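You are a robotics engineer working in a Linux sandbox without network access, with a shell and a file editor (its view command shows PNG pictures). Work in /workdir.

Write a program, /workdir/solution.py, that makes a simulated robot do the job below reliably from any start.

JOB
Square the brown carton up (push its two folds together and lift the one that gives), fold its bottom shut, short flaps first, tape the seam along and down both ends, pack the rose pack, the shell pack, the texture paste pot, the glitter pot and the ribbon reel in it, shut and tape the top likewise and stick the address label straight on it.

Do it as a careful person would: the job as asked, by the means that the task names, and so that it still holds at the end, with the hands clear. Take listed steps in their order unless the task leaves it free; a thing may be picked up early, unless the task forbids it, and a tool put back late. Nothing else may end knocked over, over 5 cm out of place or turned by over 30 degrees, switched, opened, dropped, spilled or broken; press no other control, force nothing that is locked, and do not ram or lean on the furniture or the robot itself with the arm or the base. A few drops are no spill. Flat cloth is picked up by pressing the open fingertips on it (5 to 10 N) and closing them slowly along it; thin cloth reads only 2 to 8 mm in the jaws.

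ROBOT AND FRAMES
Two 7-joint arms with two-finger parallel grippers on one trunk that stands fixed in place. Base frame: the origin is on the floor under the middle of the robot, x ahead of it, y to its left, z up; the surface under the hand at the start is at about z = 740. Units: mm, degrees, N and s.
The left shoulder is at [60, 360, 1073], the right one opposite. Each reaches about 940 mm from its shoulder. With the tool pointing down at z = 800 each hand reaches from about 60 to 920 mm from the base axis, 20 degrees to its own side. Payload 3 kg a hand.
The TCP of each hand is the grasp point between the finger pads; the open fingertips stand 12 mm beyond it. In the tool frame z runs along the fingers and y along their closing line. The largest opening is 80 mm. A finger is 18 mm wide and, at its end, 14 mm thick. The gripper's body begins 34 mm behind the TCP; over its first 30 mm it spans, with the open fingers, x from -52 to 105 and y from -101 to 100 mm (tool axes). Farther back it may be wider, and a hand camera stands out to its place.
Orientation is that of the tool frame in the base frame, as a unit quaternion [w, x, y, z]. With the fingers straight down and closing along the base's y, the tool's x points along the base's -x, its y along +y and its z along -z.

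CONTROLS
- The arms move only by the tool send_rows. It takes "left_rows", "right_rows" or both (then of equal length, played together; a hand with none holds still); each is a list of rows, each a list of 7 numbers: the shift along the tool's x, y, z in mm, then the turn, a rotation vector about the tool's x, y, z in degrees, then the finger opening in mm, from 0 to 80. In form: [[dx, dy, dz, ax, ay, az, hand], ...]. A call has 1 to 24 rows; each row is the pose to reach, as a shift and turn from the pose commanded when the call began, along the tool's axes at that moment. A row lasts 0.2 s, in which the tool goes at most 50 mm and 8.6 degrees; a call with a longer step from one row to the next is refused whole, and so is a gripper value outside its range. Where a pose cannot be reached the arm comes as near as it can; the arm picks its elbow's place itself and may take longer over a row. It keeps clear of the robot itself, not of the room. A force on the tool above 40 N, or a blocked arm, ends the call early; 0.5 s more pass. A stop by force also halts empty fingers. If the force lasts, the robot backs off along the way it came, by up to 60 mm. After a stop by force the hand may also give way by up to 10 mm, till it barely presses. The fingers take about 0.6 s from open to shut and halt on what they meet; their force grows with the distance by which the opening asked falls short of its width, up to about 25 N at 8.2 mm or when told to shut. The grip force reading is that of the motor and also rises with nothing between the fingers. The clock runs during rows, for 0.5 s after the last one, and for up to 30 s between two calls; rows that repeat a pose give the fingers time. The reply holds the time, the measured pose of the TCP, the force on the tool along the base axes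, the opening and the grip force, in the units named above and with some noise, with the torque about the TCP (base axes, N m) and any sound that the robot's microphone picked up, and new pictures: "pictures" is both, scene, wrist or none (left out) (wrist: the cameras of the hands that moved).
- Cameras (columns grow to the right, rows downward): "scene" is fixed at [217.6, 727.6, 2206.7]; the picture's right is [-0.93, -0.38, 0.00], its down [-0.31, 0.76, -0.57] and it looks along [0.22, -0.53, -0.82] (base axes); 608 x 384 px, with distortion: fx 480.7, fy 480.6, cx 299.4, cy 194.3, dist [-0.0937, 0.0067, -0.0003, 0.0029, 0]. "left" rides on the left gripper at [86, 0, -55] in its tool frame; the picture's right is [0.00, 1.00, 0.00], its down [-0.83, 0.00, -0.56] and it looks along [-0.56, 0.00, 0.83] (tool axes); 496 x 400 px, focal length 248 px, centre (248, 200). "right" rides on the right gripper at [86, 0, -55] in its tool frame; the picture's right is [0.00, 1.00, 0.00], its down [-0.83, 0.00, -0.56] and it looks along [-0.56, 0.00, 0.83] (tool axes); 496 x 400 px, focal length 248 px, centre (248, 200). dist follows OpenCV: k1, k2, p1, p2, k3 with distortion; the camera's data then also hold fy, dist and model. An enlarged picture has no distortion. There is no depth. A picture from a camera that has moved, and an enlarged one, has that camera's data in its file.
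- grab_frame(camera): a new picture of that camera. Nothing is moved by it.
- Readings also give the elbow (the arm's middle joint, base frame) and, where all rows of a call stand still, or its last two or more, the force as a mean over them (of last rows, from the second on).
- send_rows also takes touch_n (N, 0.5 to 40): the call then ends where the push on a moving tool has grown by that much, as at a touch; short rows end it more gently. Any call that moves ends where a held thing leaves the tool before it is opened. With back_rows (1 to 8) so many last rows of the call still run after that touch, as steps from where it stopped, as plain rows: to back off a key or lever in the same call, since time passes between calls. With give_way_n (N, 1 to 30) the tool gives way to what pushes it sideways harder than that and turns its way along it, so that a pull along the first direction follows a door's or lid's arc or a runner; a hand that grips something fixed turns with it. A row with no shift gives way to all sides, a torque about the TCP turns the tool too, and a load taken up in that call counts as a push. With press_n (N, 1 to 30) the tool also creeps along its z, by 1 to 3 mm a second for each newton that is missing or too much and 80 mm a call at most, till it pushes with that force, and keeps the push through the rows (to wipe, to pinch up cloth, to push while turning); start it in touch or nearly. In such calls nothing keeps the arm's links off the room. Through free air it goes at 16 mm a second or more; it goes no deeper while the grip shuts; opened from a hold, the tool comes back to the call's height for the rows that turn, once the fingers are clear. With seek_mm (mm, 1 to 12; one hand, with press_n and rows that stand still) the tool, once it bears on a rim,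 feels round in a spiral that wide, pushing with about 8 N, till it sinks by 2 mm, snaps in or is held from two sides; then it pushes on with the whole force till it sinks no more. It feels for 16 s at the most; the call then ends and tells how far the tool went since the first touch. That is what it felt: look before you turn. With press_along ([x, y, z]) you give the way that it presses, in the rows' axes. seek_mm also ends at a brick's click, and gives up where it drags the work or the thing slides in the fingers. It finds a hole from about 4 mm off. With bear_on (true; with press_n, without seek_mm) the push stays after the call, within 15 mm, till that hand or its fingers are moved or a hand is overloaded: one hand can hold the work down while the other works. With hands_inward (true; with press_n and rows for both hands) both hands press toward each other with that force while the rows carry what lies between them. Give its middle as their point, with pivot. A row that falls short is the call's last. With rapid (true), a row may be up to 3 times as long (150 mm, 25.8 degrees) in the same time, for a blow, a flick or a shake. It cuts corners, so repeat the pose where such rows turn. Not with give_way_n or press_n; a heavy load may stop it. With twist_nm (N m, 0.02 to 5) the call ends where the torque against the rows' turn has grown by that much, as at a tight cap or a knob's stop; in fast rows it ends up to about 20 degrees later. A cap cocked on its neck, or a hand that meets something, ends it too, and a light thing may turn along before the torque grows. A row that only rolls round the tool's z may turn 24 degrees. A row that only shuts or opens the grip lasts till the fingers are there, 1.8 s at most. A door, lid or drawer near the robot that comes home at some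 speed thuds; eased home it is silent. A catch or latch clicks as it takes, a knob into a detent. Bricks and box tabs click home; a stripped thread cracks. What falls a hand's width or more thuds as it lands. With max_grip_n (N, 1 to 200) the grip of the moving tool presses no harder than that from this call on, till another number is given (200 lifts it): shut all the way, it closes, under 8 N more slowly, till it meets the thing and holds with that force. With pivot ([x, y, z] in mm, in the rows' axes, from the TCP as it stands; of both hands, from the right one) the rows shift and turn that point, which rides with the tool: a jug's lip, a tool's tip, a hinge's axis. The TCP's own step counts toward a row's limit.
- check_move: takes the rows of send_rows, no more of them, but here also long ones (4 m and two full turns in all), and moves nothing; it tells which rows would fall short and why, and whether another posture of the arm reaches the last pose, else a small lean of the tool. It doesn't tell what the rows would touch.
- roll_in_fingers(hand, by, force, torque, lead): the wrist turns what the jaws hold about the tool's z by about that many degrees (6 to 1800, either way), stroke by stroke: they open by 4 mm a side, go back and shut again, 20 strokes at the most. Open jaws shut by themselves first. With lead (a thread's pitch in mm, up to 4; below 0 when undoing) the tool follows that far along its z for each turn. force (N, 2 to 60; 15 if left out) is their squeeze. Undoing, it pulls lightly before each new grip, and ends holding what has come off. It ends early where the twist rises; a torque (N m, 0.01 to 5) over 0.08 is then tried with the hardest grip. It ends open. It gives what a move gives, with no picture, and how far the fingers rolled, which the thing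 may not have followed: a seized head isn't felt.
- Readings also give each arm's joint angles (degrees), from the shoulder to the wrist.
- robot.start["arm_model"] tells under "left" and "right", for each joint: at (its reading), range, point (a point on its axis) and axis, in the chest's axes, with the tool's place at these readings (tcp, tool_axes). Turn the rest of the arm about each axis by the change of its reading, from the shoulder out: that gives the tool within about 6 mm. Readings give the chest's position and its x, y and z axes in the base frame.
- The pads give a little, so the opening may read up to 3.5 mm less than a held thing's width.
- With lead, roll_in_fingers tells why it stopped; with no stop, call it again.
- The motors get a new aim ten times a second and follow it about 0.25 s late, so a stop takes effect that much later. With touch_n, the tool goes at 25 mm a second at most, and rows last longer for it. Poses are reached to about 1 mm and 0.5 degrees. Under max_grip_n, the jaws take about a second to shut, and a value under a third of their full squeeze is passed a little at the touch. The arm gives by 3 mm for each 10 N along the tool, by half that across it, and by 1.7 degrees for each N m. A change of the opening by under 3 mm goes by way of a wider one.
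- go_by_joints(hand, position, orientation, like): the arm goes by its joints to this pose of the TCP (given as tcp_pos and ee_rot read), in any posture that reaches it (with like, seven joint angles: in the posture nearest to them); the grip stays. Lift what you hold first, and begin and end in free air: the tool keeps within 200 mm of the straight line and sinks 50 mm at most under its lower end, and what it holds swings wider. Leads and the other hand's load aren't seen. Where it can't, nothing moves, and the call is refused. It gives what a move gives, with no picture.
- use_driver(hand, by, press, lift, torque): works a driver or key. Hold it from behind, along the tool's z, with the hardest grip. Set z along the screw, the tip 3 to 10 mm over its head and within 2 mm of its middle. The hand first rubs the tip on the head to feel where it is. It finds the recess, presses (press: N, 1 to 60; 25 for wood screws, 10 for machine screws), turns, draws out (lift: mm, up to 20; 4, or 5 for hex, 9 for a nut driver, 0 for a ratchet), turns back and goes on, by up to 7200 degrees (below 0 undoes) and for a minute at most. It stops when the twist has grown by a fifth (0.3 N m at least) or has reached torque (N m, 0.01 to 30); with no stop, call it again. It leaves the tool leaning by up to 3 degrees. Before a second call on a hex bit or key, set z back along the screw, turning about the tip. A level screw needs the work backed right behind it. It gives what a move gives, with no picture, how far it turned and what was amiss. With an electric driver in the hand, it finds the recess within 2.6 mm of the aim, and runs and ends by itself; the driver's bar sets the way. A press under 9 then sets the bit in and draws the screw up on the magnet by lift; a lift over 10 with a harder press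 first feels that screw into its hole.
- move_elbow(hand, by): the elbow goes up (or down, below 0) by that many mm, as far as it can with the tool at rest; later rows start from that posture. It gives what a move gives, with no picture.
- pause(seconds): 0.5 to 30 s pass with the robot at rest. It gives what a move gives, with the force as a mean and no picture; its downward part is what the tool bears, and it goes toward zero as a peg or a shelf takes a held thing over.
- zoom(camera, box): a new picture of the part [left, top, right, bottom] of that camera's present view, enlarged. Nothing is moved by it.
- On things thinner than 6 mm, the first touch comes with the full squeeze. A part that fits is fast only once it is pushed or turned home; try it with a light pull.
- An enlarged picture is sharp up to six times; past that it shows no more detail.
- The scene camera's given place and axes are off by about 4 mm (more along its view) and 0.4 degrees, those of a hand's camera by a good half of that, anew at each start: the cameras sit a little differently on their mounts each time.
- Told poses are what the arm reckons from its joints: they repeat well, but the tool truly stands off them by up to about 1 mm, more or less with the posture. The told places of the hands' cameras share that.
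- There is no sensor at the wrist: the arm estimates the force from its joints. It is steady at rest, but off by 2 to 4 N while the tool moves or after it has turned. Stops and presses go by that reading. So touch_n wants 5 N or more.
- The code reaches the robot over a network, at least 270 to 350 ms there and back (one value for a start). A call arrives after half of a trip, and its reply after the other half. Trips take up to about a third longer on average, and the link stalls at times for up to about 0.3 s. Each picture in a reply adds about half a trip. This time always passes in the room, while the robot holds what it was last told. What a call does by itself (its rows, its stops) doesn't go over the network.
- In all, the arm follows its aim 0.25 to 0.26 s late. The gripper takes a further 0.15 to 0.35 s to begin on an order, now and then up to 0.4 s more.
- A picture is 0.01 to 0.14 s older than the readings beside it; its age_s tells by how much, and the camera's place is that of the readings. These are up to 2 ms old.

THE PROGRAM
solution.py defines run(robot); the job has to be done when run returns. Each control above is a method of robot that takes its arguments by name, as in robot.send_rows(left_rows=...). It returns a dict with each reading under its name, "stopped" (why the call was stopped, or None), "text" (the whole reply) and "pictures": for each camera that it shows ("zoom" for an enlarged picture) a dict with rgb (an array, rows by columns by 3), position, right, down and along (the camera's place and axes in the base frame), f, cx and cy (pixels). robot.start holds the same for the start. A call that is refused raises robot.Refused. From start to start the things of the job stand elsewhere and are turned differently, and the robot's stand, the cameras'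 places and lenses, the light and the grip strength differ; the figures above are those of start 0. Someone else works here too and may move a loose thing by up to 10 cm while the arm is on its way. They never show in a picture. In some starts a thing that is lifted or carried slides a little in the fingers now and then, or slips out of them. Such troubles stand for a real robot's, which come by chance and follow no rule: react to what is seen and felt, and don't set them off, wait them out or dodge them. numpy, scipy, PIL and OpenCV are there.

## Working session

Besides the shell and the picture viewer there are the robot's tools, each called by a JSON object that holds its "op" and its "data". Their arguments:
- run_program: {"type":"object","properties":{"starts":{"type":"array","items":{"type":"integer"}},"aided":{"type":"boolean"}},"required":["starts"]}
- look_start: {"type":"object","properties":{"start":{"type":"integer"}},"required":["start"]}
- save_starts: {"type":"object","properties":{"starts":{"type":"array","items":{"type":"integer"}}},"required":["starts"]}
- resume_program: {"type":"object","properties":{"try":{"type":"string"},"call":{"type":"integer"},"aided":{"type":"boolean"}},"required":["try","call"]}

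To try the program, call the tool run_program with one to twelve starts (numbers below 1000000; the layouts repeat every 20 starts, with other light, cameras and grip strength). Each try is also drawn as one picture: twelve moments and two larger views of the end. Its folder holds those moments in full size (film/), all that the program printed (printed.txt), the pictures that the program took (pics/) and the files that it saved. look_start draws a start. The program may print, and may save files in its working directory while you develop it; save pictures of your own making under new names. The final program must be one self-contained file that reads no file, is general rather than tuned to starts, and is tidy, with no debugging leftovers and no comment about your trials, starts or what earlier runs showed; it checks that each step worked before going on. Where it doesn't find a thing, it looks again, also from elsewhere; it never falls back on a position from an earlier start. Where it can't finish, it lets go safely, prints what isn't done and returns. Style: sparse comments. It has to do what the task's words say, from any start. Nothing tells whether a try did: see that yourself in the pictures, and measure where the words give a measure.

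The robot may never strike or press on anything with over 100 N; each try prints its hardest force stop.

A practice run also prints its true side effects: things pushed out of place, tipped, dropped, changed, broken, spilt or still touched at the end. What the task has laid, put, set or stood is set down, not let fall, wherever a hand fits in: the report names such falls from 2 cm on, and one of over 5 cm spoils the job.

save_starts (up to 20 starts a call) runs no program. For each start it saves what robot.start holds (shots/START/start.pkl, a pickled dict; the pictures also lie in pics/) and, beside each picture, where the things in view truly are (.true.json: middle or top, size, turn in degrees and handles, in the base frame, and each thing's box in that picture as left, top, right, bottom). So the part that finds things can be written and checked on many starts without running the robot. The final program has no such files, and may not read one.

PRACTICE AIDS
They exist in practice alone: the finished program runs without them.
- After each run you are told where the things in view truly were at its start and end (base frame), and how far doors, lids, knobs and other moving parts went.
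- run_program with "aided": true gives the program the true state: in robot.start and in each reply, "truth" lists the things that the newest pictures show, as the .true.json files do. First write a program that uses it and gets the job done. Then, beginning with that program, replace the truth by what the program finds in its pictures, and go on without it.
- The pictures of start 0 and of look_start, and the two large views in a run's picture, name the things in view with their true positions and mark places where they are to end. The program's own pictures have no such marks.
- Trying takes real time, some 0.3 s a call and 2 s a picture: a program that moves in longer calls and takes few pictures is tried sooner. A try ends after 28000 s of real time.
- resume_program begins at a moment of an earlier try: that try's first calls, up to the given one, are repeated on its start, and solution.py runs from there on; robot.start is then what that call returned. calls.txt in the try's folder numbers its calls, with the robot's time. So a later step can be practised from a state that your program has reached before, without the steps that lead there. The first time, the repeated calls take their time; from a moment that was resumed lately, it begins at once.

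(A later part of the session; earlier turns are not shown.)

{"op": "run_program", "data": {"starts": [400,401,402,403,404,405,406,407,408,409]}}

```text
start 400: the program ran to its end; ended at 1072 s after 429 calls; force stops 0; side effects: none; picture: runs/108_start400/film.png
truly, at the start (base frame, mm): brown carton middle [626.0, -282.0, 742.0], turned -112.0 degrees; rose pack middle [578.0, 127.0, 761.0], turned -101.0 degrees; brown carton inside top [585.0, -265.0, 813.0], turned -112.0 degrees; shell pack middle [556.0, 9.0, 759.0], turned -101.0 degrees; texture paste pot middle [670.0, 129.0, 766.0], turned -101.0 degrees; glitter pot middle [655.0, 51.0, 765.0], turned -101.0 degrees; ribbon reel middle [640.0, -28.0, 759.0], turned -101.0 degrees; address label middle [756.0, 55.0, 815.0], turned -91.0 degrees; order board middle [611.0, 59.0, 743.0], turned -101.0 degrees; brown carton back bottom flap middle [494.0, -379.0, 751.0], turned to 0.0 degrees (shut 90.0, open 0.0); brown carton back wall middle [574.0, -411.0, 751.0], turned to 178.0 degrees (shut 90.0, open 0.0); brown carton back top flap middle [654.0, -444.0, 751.0], turned to 0.0 degrees (shut 90.0, open 0.0); brown carton front bottom flap middle [546.0, -249.0, 742.0], turned to 0.0 degrees (shut 90.0, open 0.0); brown carton left bottom flap middle [561.0, -223.0, 748.0], turned to 0.0 degrees (shut 90.0, open 0.0); brown carton left wall middle [637.0, -254.0, 748.0], turned to 2.0 degrees (shut 90.0, open 0.0); brown carton front top flap middle [706.0, -314.0, 742.0], turned to 0.0 degrees (shut 90.0, open 0.0)
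truly, at the end (base frame, mm): brown carton middle [576.0, -353.0, 792.0], turned -164.0 degrees; address label middle [549.0, -251.0, 845.0], turned -74.0 degrees; brown carton right top flap middle [491.0, -302.0, 839.0], turned to 89.9 degrees (shut 90.0, open 0.0); brown carton front top flap middle [566.0, -319.0, 843.0], turned to 90.2 degrees (shut 90.0, open 0.0); brown carton right wall middle [457.0, -312.0, 792.0], turned to 88.5 degrees (shut 90.0, open 0.0); brown carton back top flap middle [543.0, -250.0, 843.0], turned to 90.2 degrees (shut 90.0, open 0.0)
truly, parts that move: brown carton back bottom flap turns from 90 (shut) to 0 (open) degrees: 0 at the start, -1.5 to 90.3 on the way, 90 at the end; brown carton back wall turns from 90 (shut) to 0 (open) degrees: 178 at the start, 45 to 178 on the way, 91.5 at the end; brown carton back top flap turns from 90 (shut) to 0 (open) degrees: 0 at the start, -98.6 to 90.3 on the way, 90.2 at the end; brown carton front bottom flap turns from 90 (shut) to 0 (open) degrees: 0 at the start, -0.6 to 90.4 on the way, 90 at the end; brown carton left bottom flap turns from 90 (shut) to 0 (open) degrees: 0 at the start, 0 to 111.3 on the way, 89.7 at the end; brown carton left wall turns from 90 (shut) to 0 (open) degrees: 2 at the start, 2 to 135 on the way, 88.5 at the end; brown carton front top flap turns from 90 (shut) to 0 (open) degrees: 0 at the start, -96.2 to 90.3 on the way, 90.2 at the end; brown carton left top flap turns from 90 (shut) to 0 (open) degrees: 0 at the start, -0.6 to 110.5 on the way, 89.9 at the end

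start 401: the program ran to its end; ended at 1036 s after 412 calls; force stops 0; side effects: rose pack was let fall 3 cm into its place; shell pack was let fall 2 cm into its place; picture: runs/108_start401/film.png
truly, at the start (base frame, mm): brown carton middle [657.0, -148.0, 742.0], turned -114.0 degrees; rose pack middle [599.0, 88.0, 761.0], turned 86.0 degrees; brown carton inside top [616.0, -130.0, 813.0], turned -114.0 degrees; shell pack middle [607.0, 208.0, 759.0], turned 86.0 degrees; texture paste pot middle [507.0, 74.0, 766.0], turned 86.0 degrees; glitter pot middle [513.0, 154.0, 765.0], turned 86.0 degrees; ribbon reel middle [518.0, 234.0, 759.0], turned 86.0 degrees; address label middle [708.0, 75.0, 815.0], turned -83.0 degrees; brown carton back bottom flap middle [521.0, -241.0, 751.0], turned to 0.0 degrees (shut 90.0, open 0.0); brown carton back wall middle [600.0, -276.0, 751.0], turned to 178.0 degrees (shut 90.0, open 0.0); brown carton front bottom flap middle [578.0, -113.0, 742.0], turned to 0.0 degrees (shut 90.0, open 0.0); order board middle [558.0, 151.0, 743.0], turned 86.0 degrees; brown carton left bottom flap middle [594.0, -87.0, 748.0], turned to 0.0 degrees (shut 90.0, open 0.0); brown carton back top flap middle [679.0, -311.0, 751.0], turned to 0.0 degrees (shut 90.0, open 0.0); label feeder middle [746.0, 79.0, 777.0], turned -83.0 degrees; brown carton left wall middle [669.0, -121.0, 748.0], turned to 2.0 degrees (shut 90.0, open 0.0)
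truly, at the end (base frame, mm): brown carton middle [563.0, -260.0, 792.0], turned -166.0 degrees; address label middle [534.0, -159.0, 845.0], turned -77.0 degrees; brown carton right top flap middle [479.0, -205.0, 839.0], turned to 89.9 degrees (shut 90.0, open 0.0); brown carton front top flap middle [554.0, -226.0, 843.0], turned to 90.2 degrees (shut 90.0, open 0.0); teal tape gun middle [629.0, -585.0, 769.0], turned 15.0 degrees; brown carton right wall middle [444.0, -215.0, 792.0], turned to 87.7 degrees (shut 90.0, open 0.0)
truly, parts that move: brown carton back bottom flap turns from 90 (shut) to 0 (open) degrees: 0 at the start, -2.3 to 90.3 on the way, 90 at the end; brown carton back wall turns from 90 (shut) to 0 (open) degrees: 178 at the start, 45 to 178 on the way, 92.3 at the end; brown carton front bottom flap turns from 90 (shut) to 0 (open) degrees: 0 at the start, -1 to 90.3 on the way, 90 at the end; brown carton left bottom flap turns from 90 (shut) to 0 (open) degrees: 0 at the start, 0 to 112.7 on the way, 89.7 at the end; brown carton back top flap turns from 90 (shut) to 0 (open) degrees: 0 at the start, -97.7 to 90.3 on the way, 90.2 at the end; brown carton left wall turns from 90 (shut) to 0 (open) degrees: 2 at the start, 2 to 135 on the way, 87.7 at the end; brown carton left top flap turns from 90 (shut) to 0 (open) degrees: 0 at the start, -0.3 to 110.5 on the way, 89.9 at the end; brown carton front top flap turns from 90 (shut) to 0 (open) degrees: 0 at the start, -97.7 to 90.4 on the way, 90.2 at the end

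start 402: the program ran to its end; ended at 1037 s after 420 calls; force stops 0; side effects: none; picture: runs/108_start402/film.png
truly, at the start (base frame, mm): brown carton middle [667.0, -186.0, 742.0], turned -88.0 degrees; rose pack middle [526.0, 189.0, 761.0], turned -105.0 degrees; brown carton inside top [622.0, -188.0, 813.0], turned -88.0 degrees; shell pack middle [496.0, 73.0, 759.0], turned -105.0 degrees; texture paste pot middle [618.0, 186.0, 766.0], turned -105.0 degrees; glitter pot middle [598.0, 109.0, 765.0], turned -105.0 degrees; ribbon reel middle [578.0, 31.0, 759.0], turned -105.0 degrees; address label middle [735.0, 115.0, 815.0], turned -71.0 degrees; brown carton left bottom flap middle [583.0, -160.0, 748.0], turned to 0.0 degrees (shut 90.0, open 0.0); brown carton front bottom flap middle [581.0, -190.0, 742.0], turned to 0.0 degrees (shut 90.0, open 0.0); order board middle [555.0, 120.0, 743.0], turned -105.0 degrees; brown carton back bottom flap middle [586.0, -330.0, 751.0], turned to 0.0 degrees (shut 90.0, open 0.0); brown carton left wall middle [666.0, -156.0, 748.0], turned to 2.0 degrees (shut 90.0, open 0.0); brown carton right bottom flap middle [591.0, -360.0, 744.0], turned to -0.0 degrees (shut 90.0, open 0.0); brown carton back wall middle [672.0, -326.0, 751.0], turned to 178.0 degrees (shut 90.0, open 0.0); brown carton left top flap middle [748.0, -153.0, 748.0], turned to 0.0 degrees (shut 90.0, open 0.0)
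truly, at the end (base frame, mm): brown carton middle [568.0, -278.0, 792.0], turned -164.0 degrees; address label middle [537.0, -179.0, 845.0], turned -75.0 degrees; brown carton right top flap middle [482.0, -226.0, 839.0], turned to 89.9 degrees (shut 90.0, open 0.0); brown carton front top flap middle [559.0, -244.0, 843.0], turned to 90.2 degrees (shut 90.0, open 0.0); teal tape gun middle [636.0, -530.0, 769.0], turned -3.0 degrees; brown carton right wall middle [448.0, -237.0, 792.0], turned to 87.7 degrees (shut 90.0, open 0.0)
truly, parts that move: brown carton left bottom flap turns from 90 (shut) to 0 (open) degrees: 0 at the start, 0 to 113.2 on the way, 89.7 at the end; brown carton front bottom flap turns from 90 (shut) to 0 (open) degrees: 0 at the start, -0.1 to 90.3 on the way, 90 at the end; brown carton back bottom flap turns from 90 (shut) to 0 (open) degrees: 0 at the start, -1.5 to 90.3 on the way, 90 at the end; brown carton left wall turns from 90 (shut) to 0 (open) degrees: 2 at the start, 2 to 135 on the way, 87.7 at the end; brown carton right bottom flap turns from 90 (shut) to 0 (open) degrees: -0 at the start, -0 to 114 on the way, 89.7 at the end; brown carton back wall turns from 90 (shut) to 0 (open) degrees: 178 at the start, 45 to 178 on the way, 92.3 at the end; brown carton left top flap turns from 90 (shut) to 0 (open) degrees: 0 at the start, -0.6 to 110.5 on the way, 89.9 at the end; brown carton back top flap turns from 90 (shut) to 0 (open) degrees: 0 at the start, -96.5 to 90.3 on the way, 90.2 at the end

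start 403: the program ran to its end; ended at 1167 s after 468 calls; force stops 0; side effects: shell pack was let fall 3 cm into its place; picture: runs/108_start403/film.png
truly, at the start (base frame, mm): brown carton middle [622.0, -297.0, 742.0], turned -95.0 degrees; rose pack middle [668.0, -13.0, 761.0], turned 109.0 degrees; brown carton inside top [578.0, -294.0, 813.0], turned -95.0 degrees; shell pack middle [629.0, 100.0, 759.0], turned 109.0 degrees; texture paste pot middle [590.0, -61.0, 766.0], turned 109.0 degrees; glitter pot middle [564.0, 14.0, 765.0], turned 109.0 degrees; ribbon reel middle [537.0, 90.0, 759.0], turned 109.0 degrees; address label middle [778.0, 11.0, 815.0], turned -103.0 degrees; brown carton left wall middle [625.0, -267.0, 748.0], turned to 2.0 degrees (shut 90.0, open 0.0); brown carton left bottom flap middle [542.0, -260.0, 748.0], turned to 0.0 degrees (shut 90.0, open 0.0); brown carton front bottom flap middle [536.0, -290.0, 742.0], turned to 0.0 degrees (shut 90.0, open 0.0); brown carton back wall middle [610.0, -437.0, 751.0], turned to 178.0 degrees (shut 90.0, open 0.0); brown carton back bottom flap middle [524.0, -430.0, 751.0], turned to 0.0 degrees (shut 90.0, open 0.0); brown carton left top flap middle [707.0, -274.0, 748.0], turned to 0.0 degrees (shut 90.0, open 0.0); brown carton right wall middle [608.0, -467.0, 744.0], turned to 2.0 degrees (shut 90.0, open 0.0); brown carton front top flap middle [708.0, -305.0, 742.0], turned to 0.0 degrees (shut 90.0, open 0.0)
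truly, at the end (base frame, mm): brown carton middle [585.0, -382.0, 792.0], turned -166.0 degrees; address label middle [557.0, -280.0, 845.0], turned -77.0 degrees; brown carton right top flap middle [502.0, -327.0, 839.0], turned to 89.9 degrees (shut 90.0, open 0.0); brown carton front top flap middle [577.0, -347.0, 843.0], turned to 90.2 degrees (shut 90.0, open 0.0); brown carton right wall middle [468.0, -336.0, 792.0], turned to 88.5 degrees (shut 90.0, open 0.0); brown carton back top flap middle [556.0, -278.0, 843.0], turned to 90.2 degrees (shut 90.0, open 0.0)
truly, parts that move: brown carton left wall turns from 90 (shut) to 0 (open) degrees: 2 at the start, 2 to 135 on the way, 88.5 at the end; brown carton left bottom flap turns from 90 (shut) to 0 (open) degrees: 0 at the start, 0 to 113.6 on the way, 89.7 at the end; brown carton front bottom flap turns from 90 (shut) to 0 (open) degrees: 0 at the start, -0.8 to 90.3 on the way, 90 at the end; brown carton back wall turns from 90 (shut) to 0 (open) degrees: 178 at the start, 45 to 178 on the way, 91.5 at the end; brown carton back bottom flap turns from 90 (shut) to 0 (open) degrees: 0 at the start, -1.6 to 90.4 on the way, 90 at the end; brown carton left top flap turns from 90 (shut) to 0 (open) degrees: 0 at the start, -0.7 to 110.4 on the way, 89.9 at the end; brown carton right wall turns from 90 (shut) to 0 (open) degrees: 2 at the start, 2 to 135 on the way, 88.5 at the end; brown carton front top flap turns from 90 (shut) to 0 (open) degrees: 0 at the start, -98 to 90.3 on the way, 90.2 at the end

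start 404: the program ran to its end; ended at 1028 s after 404 calls; force stops 0; side effects: rose pack was let fall 2 cm into its place; shell pack was let fall 2 cm into its place; picture: runs/108_start404/film.png
truly, at the start (base frame, mm): brown carton middle [600.0, -112.0, 742.0], turned -103.0 degrees; rose pack middle [568.0, 290.0, 761.0], turned -93.0 degrees; brown carton inside top [556.0, -101.0, 813.0], turned -103.0 degrees; shell pack middle [561.0, 170.0, 759.0], turned -93.0 degrees; texture paste pot middle [659.0, 305.0, 766.0], turned -93.0 degrees; glitter pot middle [654.0, 225.0, 765.0], turned -93.0 degrees; ribbon reel middle [650.0, 145.0, 759.0], turned -93.0 degrees; address label middle [785.0, 159.0, 815.0], turned -81.0 degrees; brown carton back wall middle [567.0, -248.0, 751.0], turned to 178.0 degrees (shut 90.0, open 0.0); brown carton back top flap middle [651.0, -268.0, 751.0], turned to 0.0 degrees (shut 90.0, open 0.0); brown carton back bottom flap middle [483.0, -228.0, 751.0], turned to 0.0 degrees (shut 90.0, open 0.0); brown carton front top flap middle [684.0, -132.0, 742.0], turned to 0.0 degrees (shut 90.0, open 0.0); brown carton left wall middle [607.0, -82.0, 748.0], turned to 2.0 degrees (shut 90.0, open 0.0); brown carton front bottom flap middle [516.0, -92.0, 742.0], turned to 0.0 degrees (shut 90.0, open 0.0); brown carton left top flap middle [687.0, -101.0, 748.0], turned to 0.0 degrees (shut 90.0, open 0.0); brown carton left bottom flap middle [527.0, -63.0, 748.0], turned to 0.0 degrees (shut 90.0, open 0.0)
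truly, at the end (base frame, mm): brown carton middle [574.0, -260.0, 792.0], turned -167.0 degrees; address label middle [546.0, -158.0, 845.0], turned -77.0 degrees; brown carton right top flap middle [491.0, -204.0, 839.0], turned to 89.9 degrees (shut 90.0, open 0.0); brown carton front top flap middle [566.0, -226.0, 843.0], turned to 90.2 degrees (shut 90.0, open 0.0); order board middle [609.0, 228.0, 743.0], turned -93.0 degrees
truly, parts that move: brown carton back wall turns from 90 (shut) to 0 (open) degrees: 178 at the start, 45 to 178 on the way, 91.9 at the end; brown carton back top flap turns from 90 (shut) to 0 (open) degrees: 0 at the start, -97.4 to 90.3 on the way, 90.3 at the end; brown carton back bottom flap turns from 90 (shut) to 0 (open) degrees: 0 at the start, -1.5 to 90.3 on the way, 90 at the end; brown carton front top flap turns from 90 (shut) to 0 (open) degrees: 0 at the start, -97.4 to 90.3 on the way, 90.2 at the end; brown carton left wall turns from 90 (shut) to 0 (open) degrees: 2 at the start, 2 to 135 on the way, 88.1 at the end; brown carton front bottom flap turns from 90 (shut) to 0 (open) degrees: 0 at the start, -0.3 to 90.3 on the way, 90 at the end; brown carton left top flap turns from 90 (shut) to 0 (open) degrees: 0 at the start, -0.7 to 110.5 on the way, 89.9 at the end; brown carton left bottom flap turns from 90 (shut) to 0 (open) degrees: 0 at the start, 0 to 112.6 on the way, 89.7 at the end

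start 405: the program ran to its end; ended at 1031 s after 424 calls; force stops 0; side effects: rose pack was let fall 2 cm into its place; picture: runs/108_start405/film.png
truly, at the start (base frame, mm): brown carton middle [497.0, -281.0, 742.0], turned -85.0 degrees; rose pack middle [539.0, 110.0, 761.0], turned 93.0 degrees; brown carton inside top [452.0, -285.0, 813.0], turned -85.0 degrees; shell pack middle [532.0, 230.0, 759.0], turned 93.0 degrees; texture paste pot middle [450.0, 86.0, 766.0], turned 93.0 degrees; glitter pot middle [446.0, 165.0, 765.0], turned 93.0 degrees; ribbon reel middle [441.0, 245.0, 759.0], turned 93.0 degrees; address label middle [682.0, 38.0, 815.0], turned -81.0 degrees; order board middle [491.0, 168.0, 743.0], turned 93.0 degrees; brown carton left top flap middle [576.0, -243.0, 748.0], turned to 0.0 degrees (shut 90.0, open 0.0); brown carton front top flap middle [583.0, -273.0, 742.0], turned to 0.0 degrees (shut 90.0, open 0.0); brown carton left wall middle [494.0, -251.0, 748.0], turned to 2.0 degrees (shut 90.0, open 0.0); label feeder middle [720.0, 44.0, 777.0], turned -81.0 degrees; brown carton back top flap middle [596.0, -412.0, 751.0], turned to 0.0 degrees (shut 90.0, open 0.0); brown carton back wall middle [510.0, -420.0, 751.0], turned to 178.0 degrees (shut 90.0, open 0.0); brown carton left bottom flap middle [412.0, -259.0, 748.0], turned to 0.0 degrees (shut 90.0, open 0.0)
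truly, at the end (base frame, mm): brown carton middle [565.0, -320.0, 792.0], turned -166.0 degrees; address label middle [540.0, -216.0, 845.0], turned -75.0 degrees; brown carton right top flap middle [480.0, -267.0, 839.0], turned to 89.9 degrees (shut 90.0, open 0.0); brown carton front top flap middle [556.0, -286.0, 843.0], turned to 90.2 degrees (shut 90.0, open 0.0); brown carton right wall middle [446.0, -277.0, 792.0], turned to 87.8 degrees (shut 90.0, open 0.0); teal tape gun middle [602.0, -632.0, 769.0], turned -8.0 degrees; brown carton back top flap middle [533.0, -217.0, 843.0], turned to 90.2 degrees (shut 90.0, open 0.0); order board middle [491.0, 168.0, 743.0], turned 93.0 degrees
truly, parts that move: brown carton left top flap turns from 90 (shut) to 0 (open) degrees: 0 at the start, -0.7 to 110.4 on the way, 89.9 at the end; brown carton front top flap turns from 90 (shut) to 0 (open) degrees: 0 at the start, -97 to 90.3 on the way, 90.2 at the end; brown carton left wall turns from 90 (shut) to 0 (open) degrees: 2 at the start, 2 to 135 on the way, 87.8 at the end; brown carton back top flap turns from 90 (shut) to 0 (open) degrees: 0 at the start, -97.1 to 90.2 on the way, 90.2 at the end; brown carton back wall turns from 90 (shut) to 0 (open) degrees: 178 at the start, 45 to 178 on the way, 92.2 at the end; brown carton left bottom flap turns from 90 (shut) to 0 (open) degrees: 0 at the start, 0 to 113.1 on the way, 89.7 at the end; brown carton right wall turns from 90 (shut) to 0 (open) degrees: 2 at the start, 2 to 135 on the way, 87.8 at the end; brown carton back bottom flap turns from 90 (shut) to 0 (open) degrees: 0 at the start, -1.5 to 90.3 on the way, 90 at the end

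start 406: the program ran to its end; ended at 1061 s after 430 calls; force stops 0; side effects: rose pack was let fall 3 cm into its place; shell pack was let fall 4 cm into its place; picture: runs/108_start406/film.png
truly, at the start (base frame, mm): brown carton middle [639.0, -241.0, 742.0], turned -60.0 degrees; rose pack middle [685.0, -34.0, 761.0], turned 85.0 degrees; brown carton inside top [600.0, -263.0, 813.0], turned -60.0 degrees; shell pack middle [696.0, 86.0, 759.0], turned 85.0 degrees; texture paste pot middle [594.0, -46.0, 766.0], turned 85.0 degrees; glitter pot middle [601.0, 34.0, 765.0], turned 85.0 degrees; ribbon reel middle [608.0, 114.0, 759.0], turned 85.0 degrees; address label middle [813.0, 58.0, 815.0], turned -110.0 degrees; brown carton front bottom flap middle [564.0, -284.0, 742.0], turned to 0.0 degrees (shut 90.0, open 0.0); brown carton left bottom flap middle [552.0, -256.0, 748.0], turned to 0.0 degrees (shut 90.0, open 0.0); brown carton back bottom flap middle [633.0, -405.0, 751.0], turned to 0.0 degrees (shut 90.0, open 0.0); brown carton left wall middle [624.0, -215.0, 748.0], turned to 2.0 degrees (shut 90.0, open 0.0); brown carton back wall middle [708.0, -362.0, 751.0], turned to 178.0 degrees (shut 90.0, open 0.0); order board middle [646.0, 30.0, 743.0], turned 85.0 degrees; brown carton left top flap middle [695.0, -174.0, 748.0], turned to 0.0 degrees (shut 90.0, open 0.0); brown carton front top flap middle [714.0, -198.0, 742.0], turned to 0.0 degrees (shut 90.0, open 0.0)
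truly, at the end (base frame, mm): brown carton middle [618.0, -363.0, 792.0], turned -169.0 degrees; address label middle [596.0, -265.0, 845.0], turned -78.0 degrees; brown carton right top flap middle [536.0, -304.0, 839.0], turned to 89.9 degrees (shut 90.0, open 0.0); brown carton front top flap middle [611.0, -328.0, 843.0], turned to 90.2 degrees (shut 90.0, open 0.0); brown carton right wall middle [502.0, -313.0, 792.0], turned to 87.5 degrees (shut 90.0, open 0.0); brown carton back top flap middle [592.0, -258.0, 843.0], turned to 90.2 degrees (shut 90.0, open 0.0)
truly, parts that move: brown carton front bottom flap turns from 90 (shut) to 0 (open) degrees: 0 at the start, -0.3 to 90.3 on the way, 90 at the end; brown carton left bottom flap turns from 90 (shut) to 0 (open) degrees: 0 at the start, 0 to 111.7 on the way, 89.7 at the end; brown carton back bottom flap turns from 90 (shut) to 0 (open) degrees: 0 at the start, -1.5 to 90.3 on the way, 90 at the end; brown carton left wall turns from 90 (shut) to 0 (open) degrees: 2 at the start, 2 to 135 on the way, 87.5 at the end; brown carton back wall turns from 90 (shut) to 0 (open) degrees: 178 at the start, 45 to 178 on the way, 92.5 at the end; brown carton left top flap turns from 90 (shut) to 0 (open) degrees: 0 at the start, -0.7 to 110.5 on the way, 89.9 at the end; brown carton front top flap turns from 90 (shut) to 0 (open) degrees: 0 at the start, -97 to 90.3 on the way, 90.2 at the end; brown carton back top flap turns from 90 (shut) to 0 (open) degrees: 0 at the start, -97 to 90.3 on the way, 90.2 at the end

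start 407: the program ran to its end; ended at 1035 s after 429 calls; force stops 0; side effects: rose pack was let fall 2 cm into its place; picture: runs/108_start407/film.png
truly, at the start (base frame, mm): rose pack middle [438.0, 238.0, 761.0], turned -85.0 degrees; brown carton inside top [474.0, -142.0, 813.0], turned -89.0 degrees; shell pack middle [448.0, 118.0, 759.0], turned -85.0 degrees; texture paste pot middle [526.0, 265.0, 766.0], turned -85.0 degrees; glitter pot middle [533.0, 185.0, 765.0], turned -85.0 degrees; ribbon reel middle [539.0, 105.0, 759.0], turned -85.0 degrees; address label middle [641.0, 83.0, 815.0], turned -66.0 degrees; brown carton back wall middle [520.0, -281.0, 751.0], turned to 178.0 degrees (shut 90.0, open 0.0); brown carton right wall middle [520.0, -311.0, 744.0], turned to 2.0 degrees (shut 90.0, open 0.0); brown carton back bottom flap middle [434.0, -282.0, 751.0], turned to 0.0 degrees (shut 90.0, open 0.0); brown carton back top flap middle [606.0, -280.0, 751.0], turned to 0.0 degrees (shut 90.0, open 0.0); brown carton right bottom flap middle [438.0, -312.0, 744.0], turned to -0.0 degrees (shut 90.0, open 0.0); brown carton right top flap middle [603.0, -310.0, 744.0], turned to -0.0 degrees (shut 90.0, open 0.0); brown carton left wall middle [518.0, -111.0, 748.0], turned to 2.0 degrees (shut 90.0, open 0.0); brown carton front bottom flap middle [432.0, -142.0, 742.0], turned to 0.0 degrees (shut 90.0, open 0.0); brown carton front top flap middle [605.0, -140.0, 742.0], turned to 0.0 degrees (shut 90.0, open 0.0)
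truly, at the end (base frame, mm): brown carton middle [564.0, -301.0, 792.0], turned -167.0 degrees; address label middle [535.0, -199.0, 845.0], turned -76.0 degrees; teal tape gun middle [563.0, -587.0, 769.0], turned 10.0 degrees; brown carton right top flap middle [480.0, -246.0, 839.0], turned to 89.9 degrees (shut 90.0, open 0.0); brown carton front top flap middle [556.0, -266.0, 843.0], turned to 90.2 degrees (shut 90.0, open 0.0); brown carton right wall middle [445.0, -255.0, 792.0], turned to 87.5 degrees (shut 90.0, open 0.0); order board middle [488.0, 181.0, 743.0], turned -85.0 degrees; brown carton back top flap middle [533.0, -197.0, 843.0], turned to 90.2 degrees (shut 90.0, open 0.0)
truly, parts that move: brown carton back wall turns from 90 (shut) to 0 (open) degrees: 178 at the start, 45 to 178 on the way, 92.5 at the end; brown carton right wall turns from 90 (shut) to 0 (open) degrees: 2 at the start, 2 to 135 on the way, 87.5 at the end; brown carton back bottom flap turns from 90 (shut) to 0 (open) degrees: 0 at the start, -1.5 to 90.3 on the way, 90 at the end; brown carton back top flap turns from 90 (shut) to 0 (open) degrees: 0 at the start, -97.2 to 90.3 on the way, 90.2 at the end; brown carton right bottom flap turns from 90 (shut) to 0 (open) degrees: -0 at the start, -0 to 114.4 on the way, 89.7 at the end; brown carton right top flap turns from 90 (shut) to 0 (open) degrees: -0 at the start, -0 to 109.7 on the way, 89.9 at the end; brown carton left wall turns from 90 (shut) to 0 (open) degrees: 2 at the start, 2 to 135 on the way, 87.5 at the end; brown carton front bottom flap turns from 90 (shut) to 0 (open) degrees: 0 at the start, -0.2 to 90.3 on the way, 90 at the end

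start 408: the program ran to its end; ended at 1031 s after 427 calls; force stops 0; side effects: none; picture: runs/108_start408/film.png
truly, at the start (base frame, mm): brown carton middle [534.0, -247.0, 742.0], turned -66.0 degrees; rose pack middle [498.0, 27.0, 761.0], turned 74.0 degrees; brown carton inside top [494.0, -266.0, 813.0], turned -66.0 degrees; shell pack middle [532.0, 142.0, 759.0], turned 74.0 degrees; texture paste pot middle [406.0, 33.0, 766.0], turned 74.0 degrees; glitter pot middle [428.0, 110.0, 765.0], turned 74.0 degrees; ribbon reel middle [451.0, 187.0, 759.0], turned 74.0 degrees; address label middle [661.0, 60.0, 815.0], turned -111.0 degrees; brown carton left wall middle [522.0, -220.0, 748.0], turned to 2.0 degrees (shut 90.0, open 0.0); order board middle [472.0, 97.0, 743.0], turned 74.0 degrees; brown carton left bottom flap middle [447.0, -254.0, 748.0], turned to 0.0 degrees (shut 90.0, open 0.0); brown carton front bottom flap middle [456.0, -283.0, 742.0], turned to 0.0 degrees (shut 90.0, open 0.0); brown carton left top flap middle [597.0, -186.0, 748.0], turned to 0.0 degrees (shut 90.0, open 0.0); brown carton front top flap middle [613.0, -212.0, 742.0], turned to 0.0 degrees (shut 90.0, open 0.0); brown carton back wall middle [592.0, -375.0, 751.0], turned to 178.0 degrees (shut 90.0, open 0.0); brown carton back bottom flap middle [513.0, -410.0, 751.0], turned to 0.0 degrees (shut 90.0, open 0.0)
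truly, at the end (base frame, mm): brown carton middle [556.0, -319.0, 792.0], turned -167.0 degrees; address label middle [527.0, -221.0, 845.0], turned -76.0 degrees; brown carton right top flap middle [472.0, -264.0, 839.0], turned to 89.9 degrees (shut 90.0, open 0.0); brown carton front top flap middle [548.0, -284.0, 843.0], turned to 90.2 degrees (shut 90.0, open 0.0); teal tape gun middle [590.0, -580.0, 769.0], turned 14.0 degrees; brown carton right wall middle [438.0, -273.0, 792.0], turned to 87.6 degrees (shut 90.0, open 0.0); brown carton back top flap middle [526.0, -215.0, 843.0], turned to 90.2 degrees (shut 90.0, open 0.0); brown carton left top flap middle [601.0, -236.0, 839.0], turned to 89.9 degrees (shut 90.0, open 0.0)
truly, parts that move: brown carton left wall turns from 90 (shut) to 0 (open) degrees: 2 at the start, 2 to 135 on the way, 87.6 at the end; brown carton left bottom flap turns from 90 (shut) to 0 (open) degrees: 0 at the start, 0 to 112.9 on the way, 89.7 at the end; brown carton front bottom flap turns from 90 (shut) to 0 (open) degrees: 0 at the start, -0.4 to 90.3 on the way, 90 at the end; brown carton left top flap turns from 90 (shut) to 0 (open) degrees: 0 at the start, -0.9 to 110.4 on the way, 89.9 at the end; brown carton front top flap turns from 90 (shut) to 0 (open) degrees: 0 at the start, -98.5 to 90.3 on the way, 90.2 at the end; brown carton back wall turns from 90 (shut) to 0 (open) degrees: 178 at the start, 45 to 178 on the way, 92.4 at the end; brown carton back bottom flap turns from 90 (shut) to 0 (open) degrees: 0 at the start, -1.5 to 90.3 on the way, 90 at the end; brown carton back top flap turns from 90 (shut) to 0 (open) degrees: 0 at the start, -97.5 to 90.3 on the way, 90.2 at the end

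start 409: the program ran to its end; ended at 998 s after 412 calls; force stops 0; side effects: shell pack was let fall 2 cm into its place; picture: runs/108_start409/film.png
truly, at the start (base frame, mm): rose pack middle [529.0, 378.0, 761.0], turned -93.0 degrees; brown carton inside top [516.0, -176.0, 813.0], turned -59.0 degrees; shell pack middle [522.0, 259.0, 759.0], turned -93.0 degrees; texture paste pot middle [620.0, 394.0, 766.0], turned -93.0 degrees; glitter pot middle [615.0, 314.0, 765.0], turned -93.0 degrees; ribbon reel middle [611.0, 234.0, 759.0], turned -93.0 degrees; address label middle [735.0, 169.0, 815.0], turned -79.0 degrees; order board middle [570.0, 316.0, 743.0], turned -93.0 degrees; brown carton left wall middle [539.0, -127.0, 748.0], turned to 2.0 degrees (shut 90.0, open 0.0); brown carton left bottom flap middle [468.0, -169.0, 748.0], turned to 0.0 degrees (shut 90.0, open 0.0); brown carton front bottom flap middle [480.0, -197.0, 742.0], turned to 0.0 degrees (shut 90.0, open 0.0); brown carton left top flap middle [610.0, -85.0, 748.0], turned to 0.0 degrees (shut 90.0, open 0.0); brown carton front top flap middle [629.0, -109.0, 742.0], turned to 0.0 degrees (shut 90.0, open 0.0); brown carton back wall middle [626.0, -274.0, 751.0], turned to 178.0 degrees (shut 90.0, open 0.0); brown carton back bottom flap middle [551.0, -318.0, 751.0], turned to 0.0 degrees (shut 90.0, open 0.0); brown carton back top flap middle [700.0, -230.0, 751.0], turned to 0.0 degrees (shut 90.0, open 0.0)
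truly, at the end (base frame, mm): brown carton middle [565.0, -263.0, 792.0], turned -166.0 degrees; address label middle [538.0, -159.0, 845.0], turned -76.0 degrees; order board middle [571.0, 316.0, 743.0], turned -93.0 degrees; brown carton right top flap middle [480.0, -209.0, 839.0], turned to 89.9 degrees (shut 90.0, open 0.0); brown carton front top flap middle [556.0, -228.0, 843.0], turned to 90.2 degrees (shut 90.0, open 0.0); teal tape gun middle [642.0, -476.0, 769.0], turned 0.0 degrees; brown carton right wall middle [446.0, -219.0, 792.0], turned to 87.8 degrees (shut 90.0, open 0.0)
truly, parts that move: brown carton left wall turns from 90 (shut) to 0 (open) degrees: 2 at the start, 2 to 135 on the way, 87.8 at the end; brown carton left bottom flap turns from 90 (shut) to 0 (open) degrees: 0 at the start, 0 to 112.9 on the way, 89.7 at the end; brown carton front bottom flap turns from 90 (shut) to 0 (open) degrees: 0 at the start, -0.3 to 90.3 on the way, 90 at the end; brown carton left top flap turns from 90 (shut) to 0 (open) degrees: 0 at the start, -0.5 to 110.4 on the way, 89.9 at the end; brown carton front top flap turns from 90 (shut) to 0 (open) degrees: 0 at the start, -97.7 to 90.3 on the way, 90.2 at the end; brown carton back wall turns from 90 (shut) to 0 (open) degrees: 178 at the start, 45 to 178 on the way, 92.2 at the end; brown carton back bottom flap turns from 90 (shut) to 0 (open) degrees: 0 at the start, -1.5 to 90.3 on the way, 90 at the end; brown carton back top flap turns from 90 (shut) to 0 (open) degrees: 0 at the start, -96.8 to 90.3 on the way, 90.2 at the end
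```

```bash
cd /workdir; cmp solution.py w/final_e.py && echo same; for d in runs/108_*; do echo "$d: $(cat $d/printed.txt)"; done; cat proof.py; cat spreads.py; python3 - $(cd runs; ls -d 108* | head -5) < proof.py; cp w/a.png w/b.png; python3 - $(cd runs; ls -d 108* | tail -5) < proof.py
```

```text
same
runs/108_start400: 
runs/108_start401: 
runs/108_start402: 
runs/108_start403: 
runs/108_start404: 
runs/108_start405: 
runs/108_start406: 
runs/108_start407: 
runs/108_start408: 
runs/108_start409: 
import sys,glob,json,cv2,numpy as np
rows=[]
for d in sys.argv[1:]:
    P=[(f,json.load(open(f[:-3]+'json'))) for f in sorted(glob.glob('runs/%s/pics/*_right.png'%d))]
    tape=[k for k,(f,j) in enumerate(P) if -0.93<j['along'][2]<-0.895 and j['position'][2]>1060 and j['position'][1]<-100 and abs(j['along'][1])>0.03 and (abs(j['position'][2]-1113)<4 or abs(j['position'][2]-1071.5)<4)]
    t1=[k for k in tape if P[k][1]['position'][2]>1100]; t2=[k for k in tape if P[k][1]['position'][2]<1100]
    spread=[k for k,(f,j) in enumerate(P) if abs(j['position'][2]-1127)<4 and j['along'][2]<-0.9 and (not t2 or k<t2[0])]
    print(d,'tape looks',len(t1),len(t2),'spread looks',len(spread))
    def im(k,half):
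        a=cv2.imread(P[k][0]); cy=290 if k in tape else 160
        return cv2.resize(a[max(cy-half,0):cy+half,248-half:248+half],(150,150),interpolation=cv2.INTER_AREA if half>110 else cv2.INTER_CUBIC)
    r=[im(k,85) for k in t1[-2:]]+[im(k,85) for k in spread[-1:]]+[im(k,85) for k in t2[-2:]]+[im(len(P)-1,125)]
    r=np.hstack(r+[np.zeros((150,150,3),np.uint8)]*(6-len(r))); cv2.putText(r,d[-3:],(3,16),0,0.6,(0,255,255),2); rows.append(r)
rows+=[rows[0]*0]*(len(rows)%2)
cv2.imwrite('w/a.png',np.hstack([np.vstack(rows[:len(rows)//2]),np.vstack(rows[len(rows)//2:])]))
import sys,glob,json,cv2,numpy as np
rows=[]
for d in sys.argv[1:]:
    P=[(f,json.load(open(f[:-3]+'json'))) for f in sorted(glob.glob('runs/%s/pics/*_right.png'%d))]
    sp=[f for f,j in P if abs(j['position'][2]-1127)<4 and j['along'][2]<-0.9 and int(f[-13:-10])>120][1:-1][-7:]
    r=[]
    for f in sp:
        a=cv2.resize(cv2.imread(f)[70:250,168:328],(240,270),interpolation=cv2.INTER_CUBIC); a=np.uint8(255*(a/255)**0.7); cv2.putText(a,d[-3:]+'/'+f[-13:-10],(3,16),0,0.6,(0,255,255),2); r.append(a)
    rows.append(r)
n=max(map(len,rows))
cv2.imwrite('w/a.png',np.vstack([np.hstack(r+[r[0]*0]*(n-len(r))) for r in rows]))
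108_start400 tape looks 2 2 spread looks 8
108_start401 tape looks 2 2 spread looks 8
108_start402 tape looks 2 2 spread looks 8
108_start403 tape looks 2 2 spread looks 9
108_start404 tape looks 2 2 spread looks 8
108_start405 tape looks 2 2 spread looks 8
108_start406 tape looks 2 2 spread looks 8
108_start407 tape looks 2 2 spread looks 9
108_start408 tape looks 2 2 spread looks 8
108_start409 tape looks 2 2 spread looks 8
```

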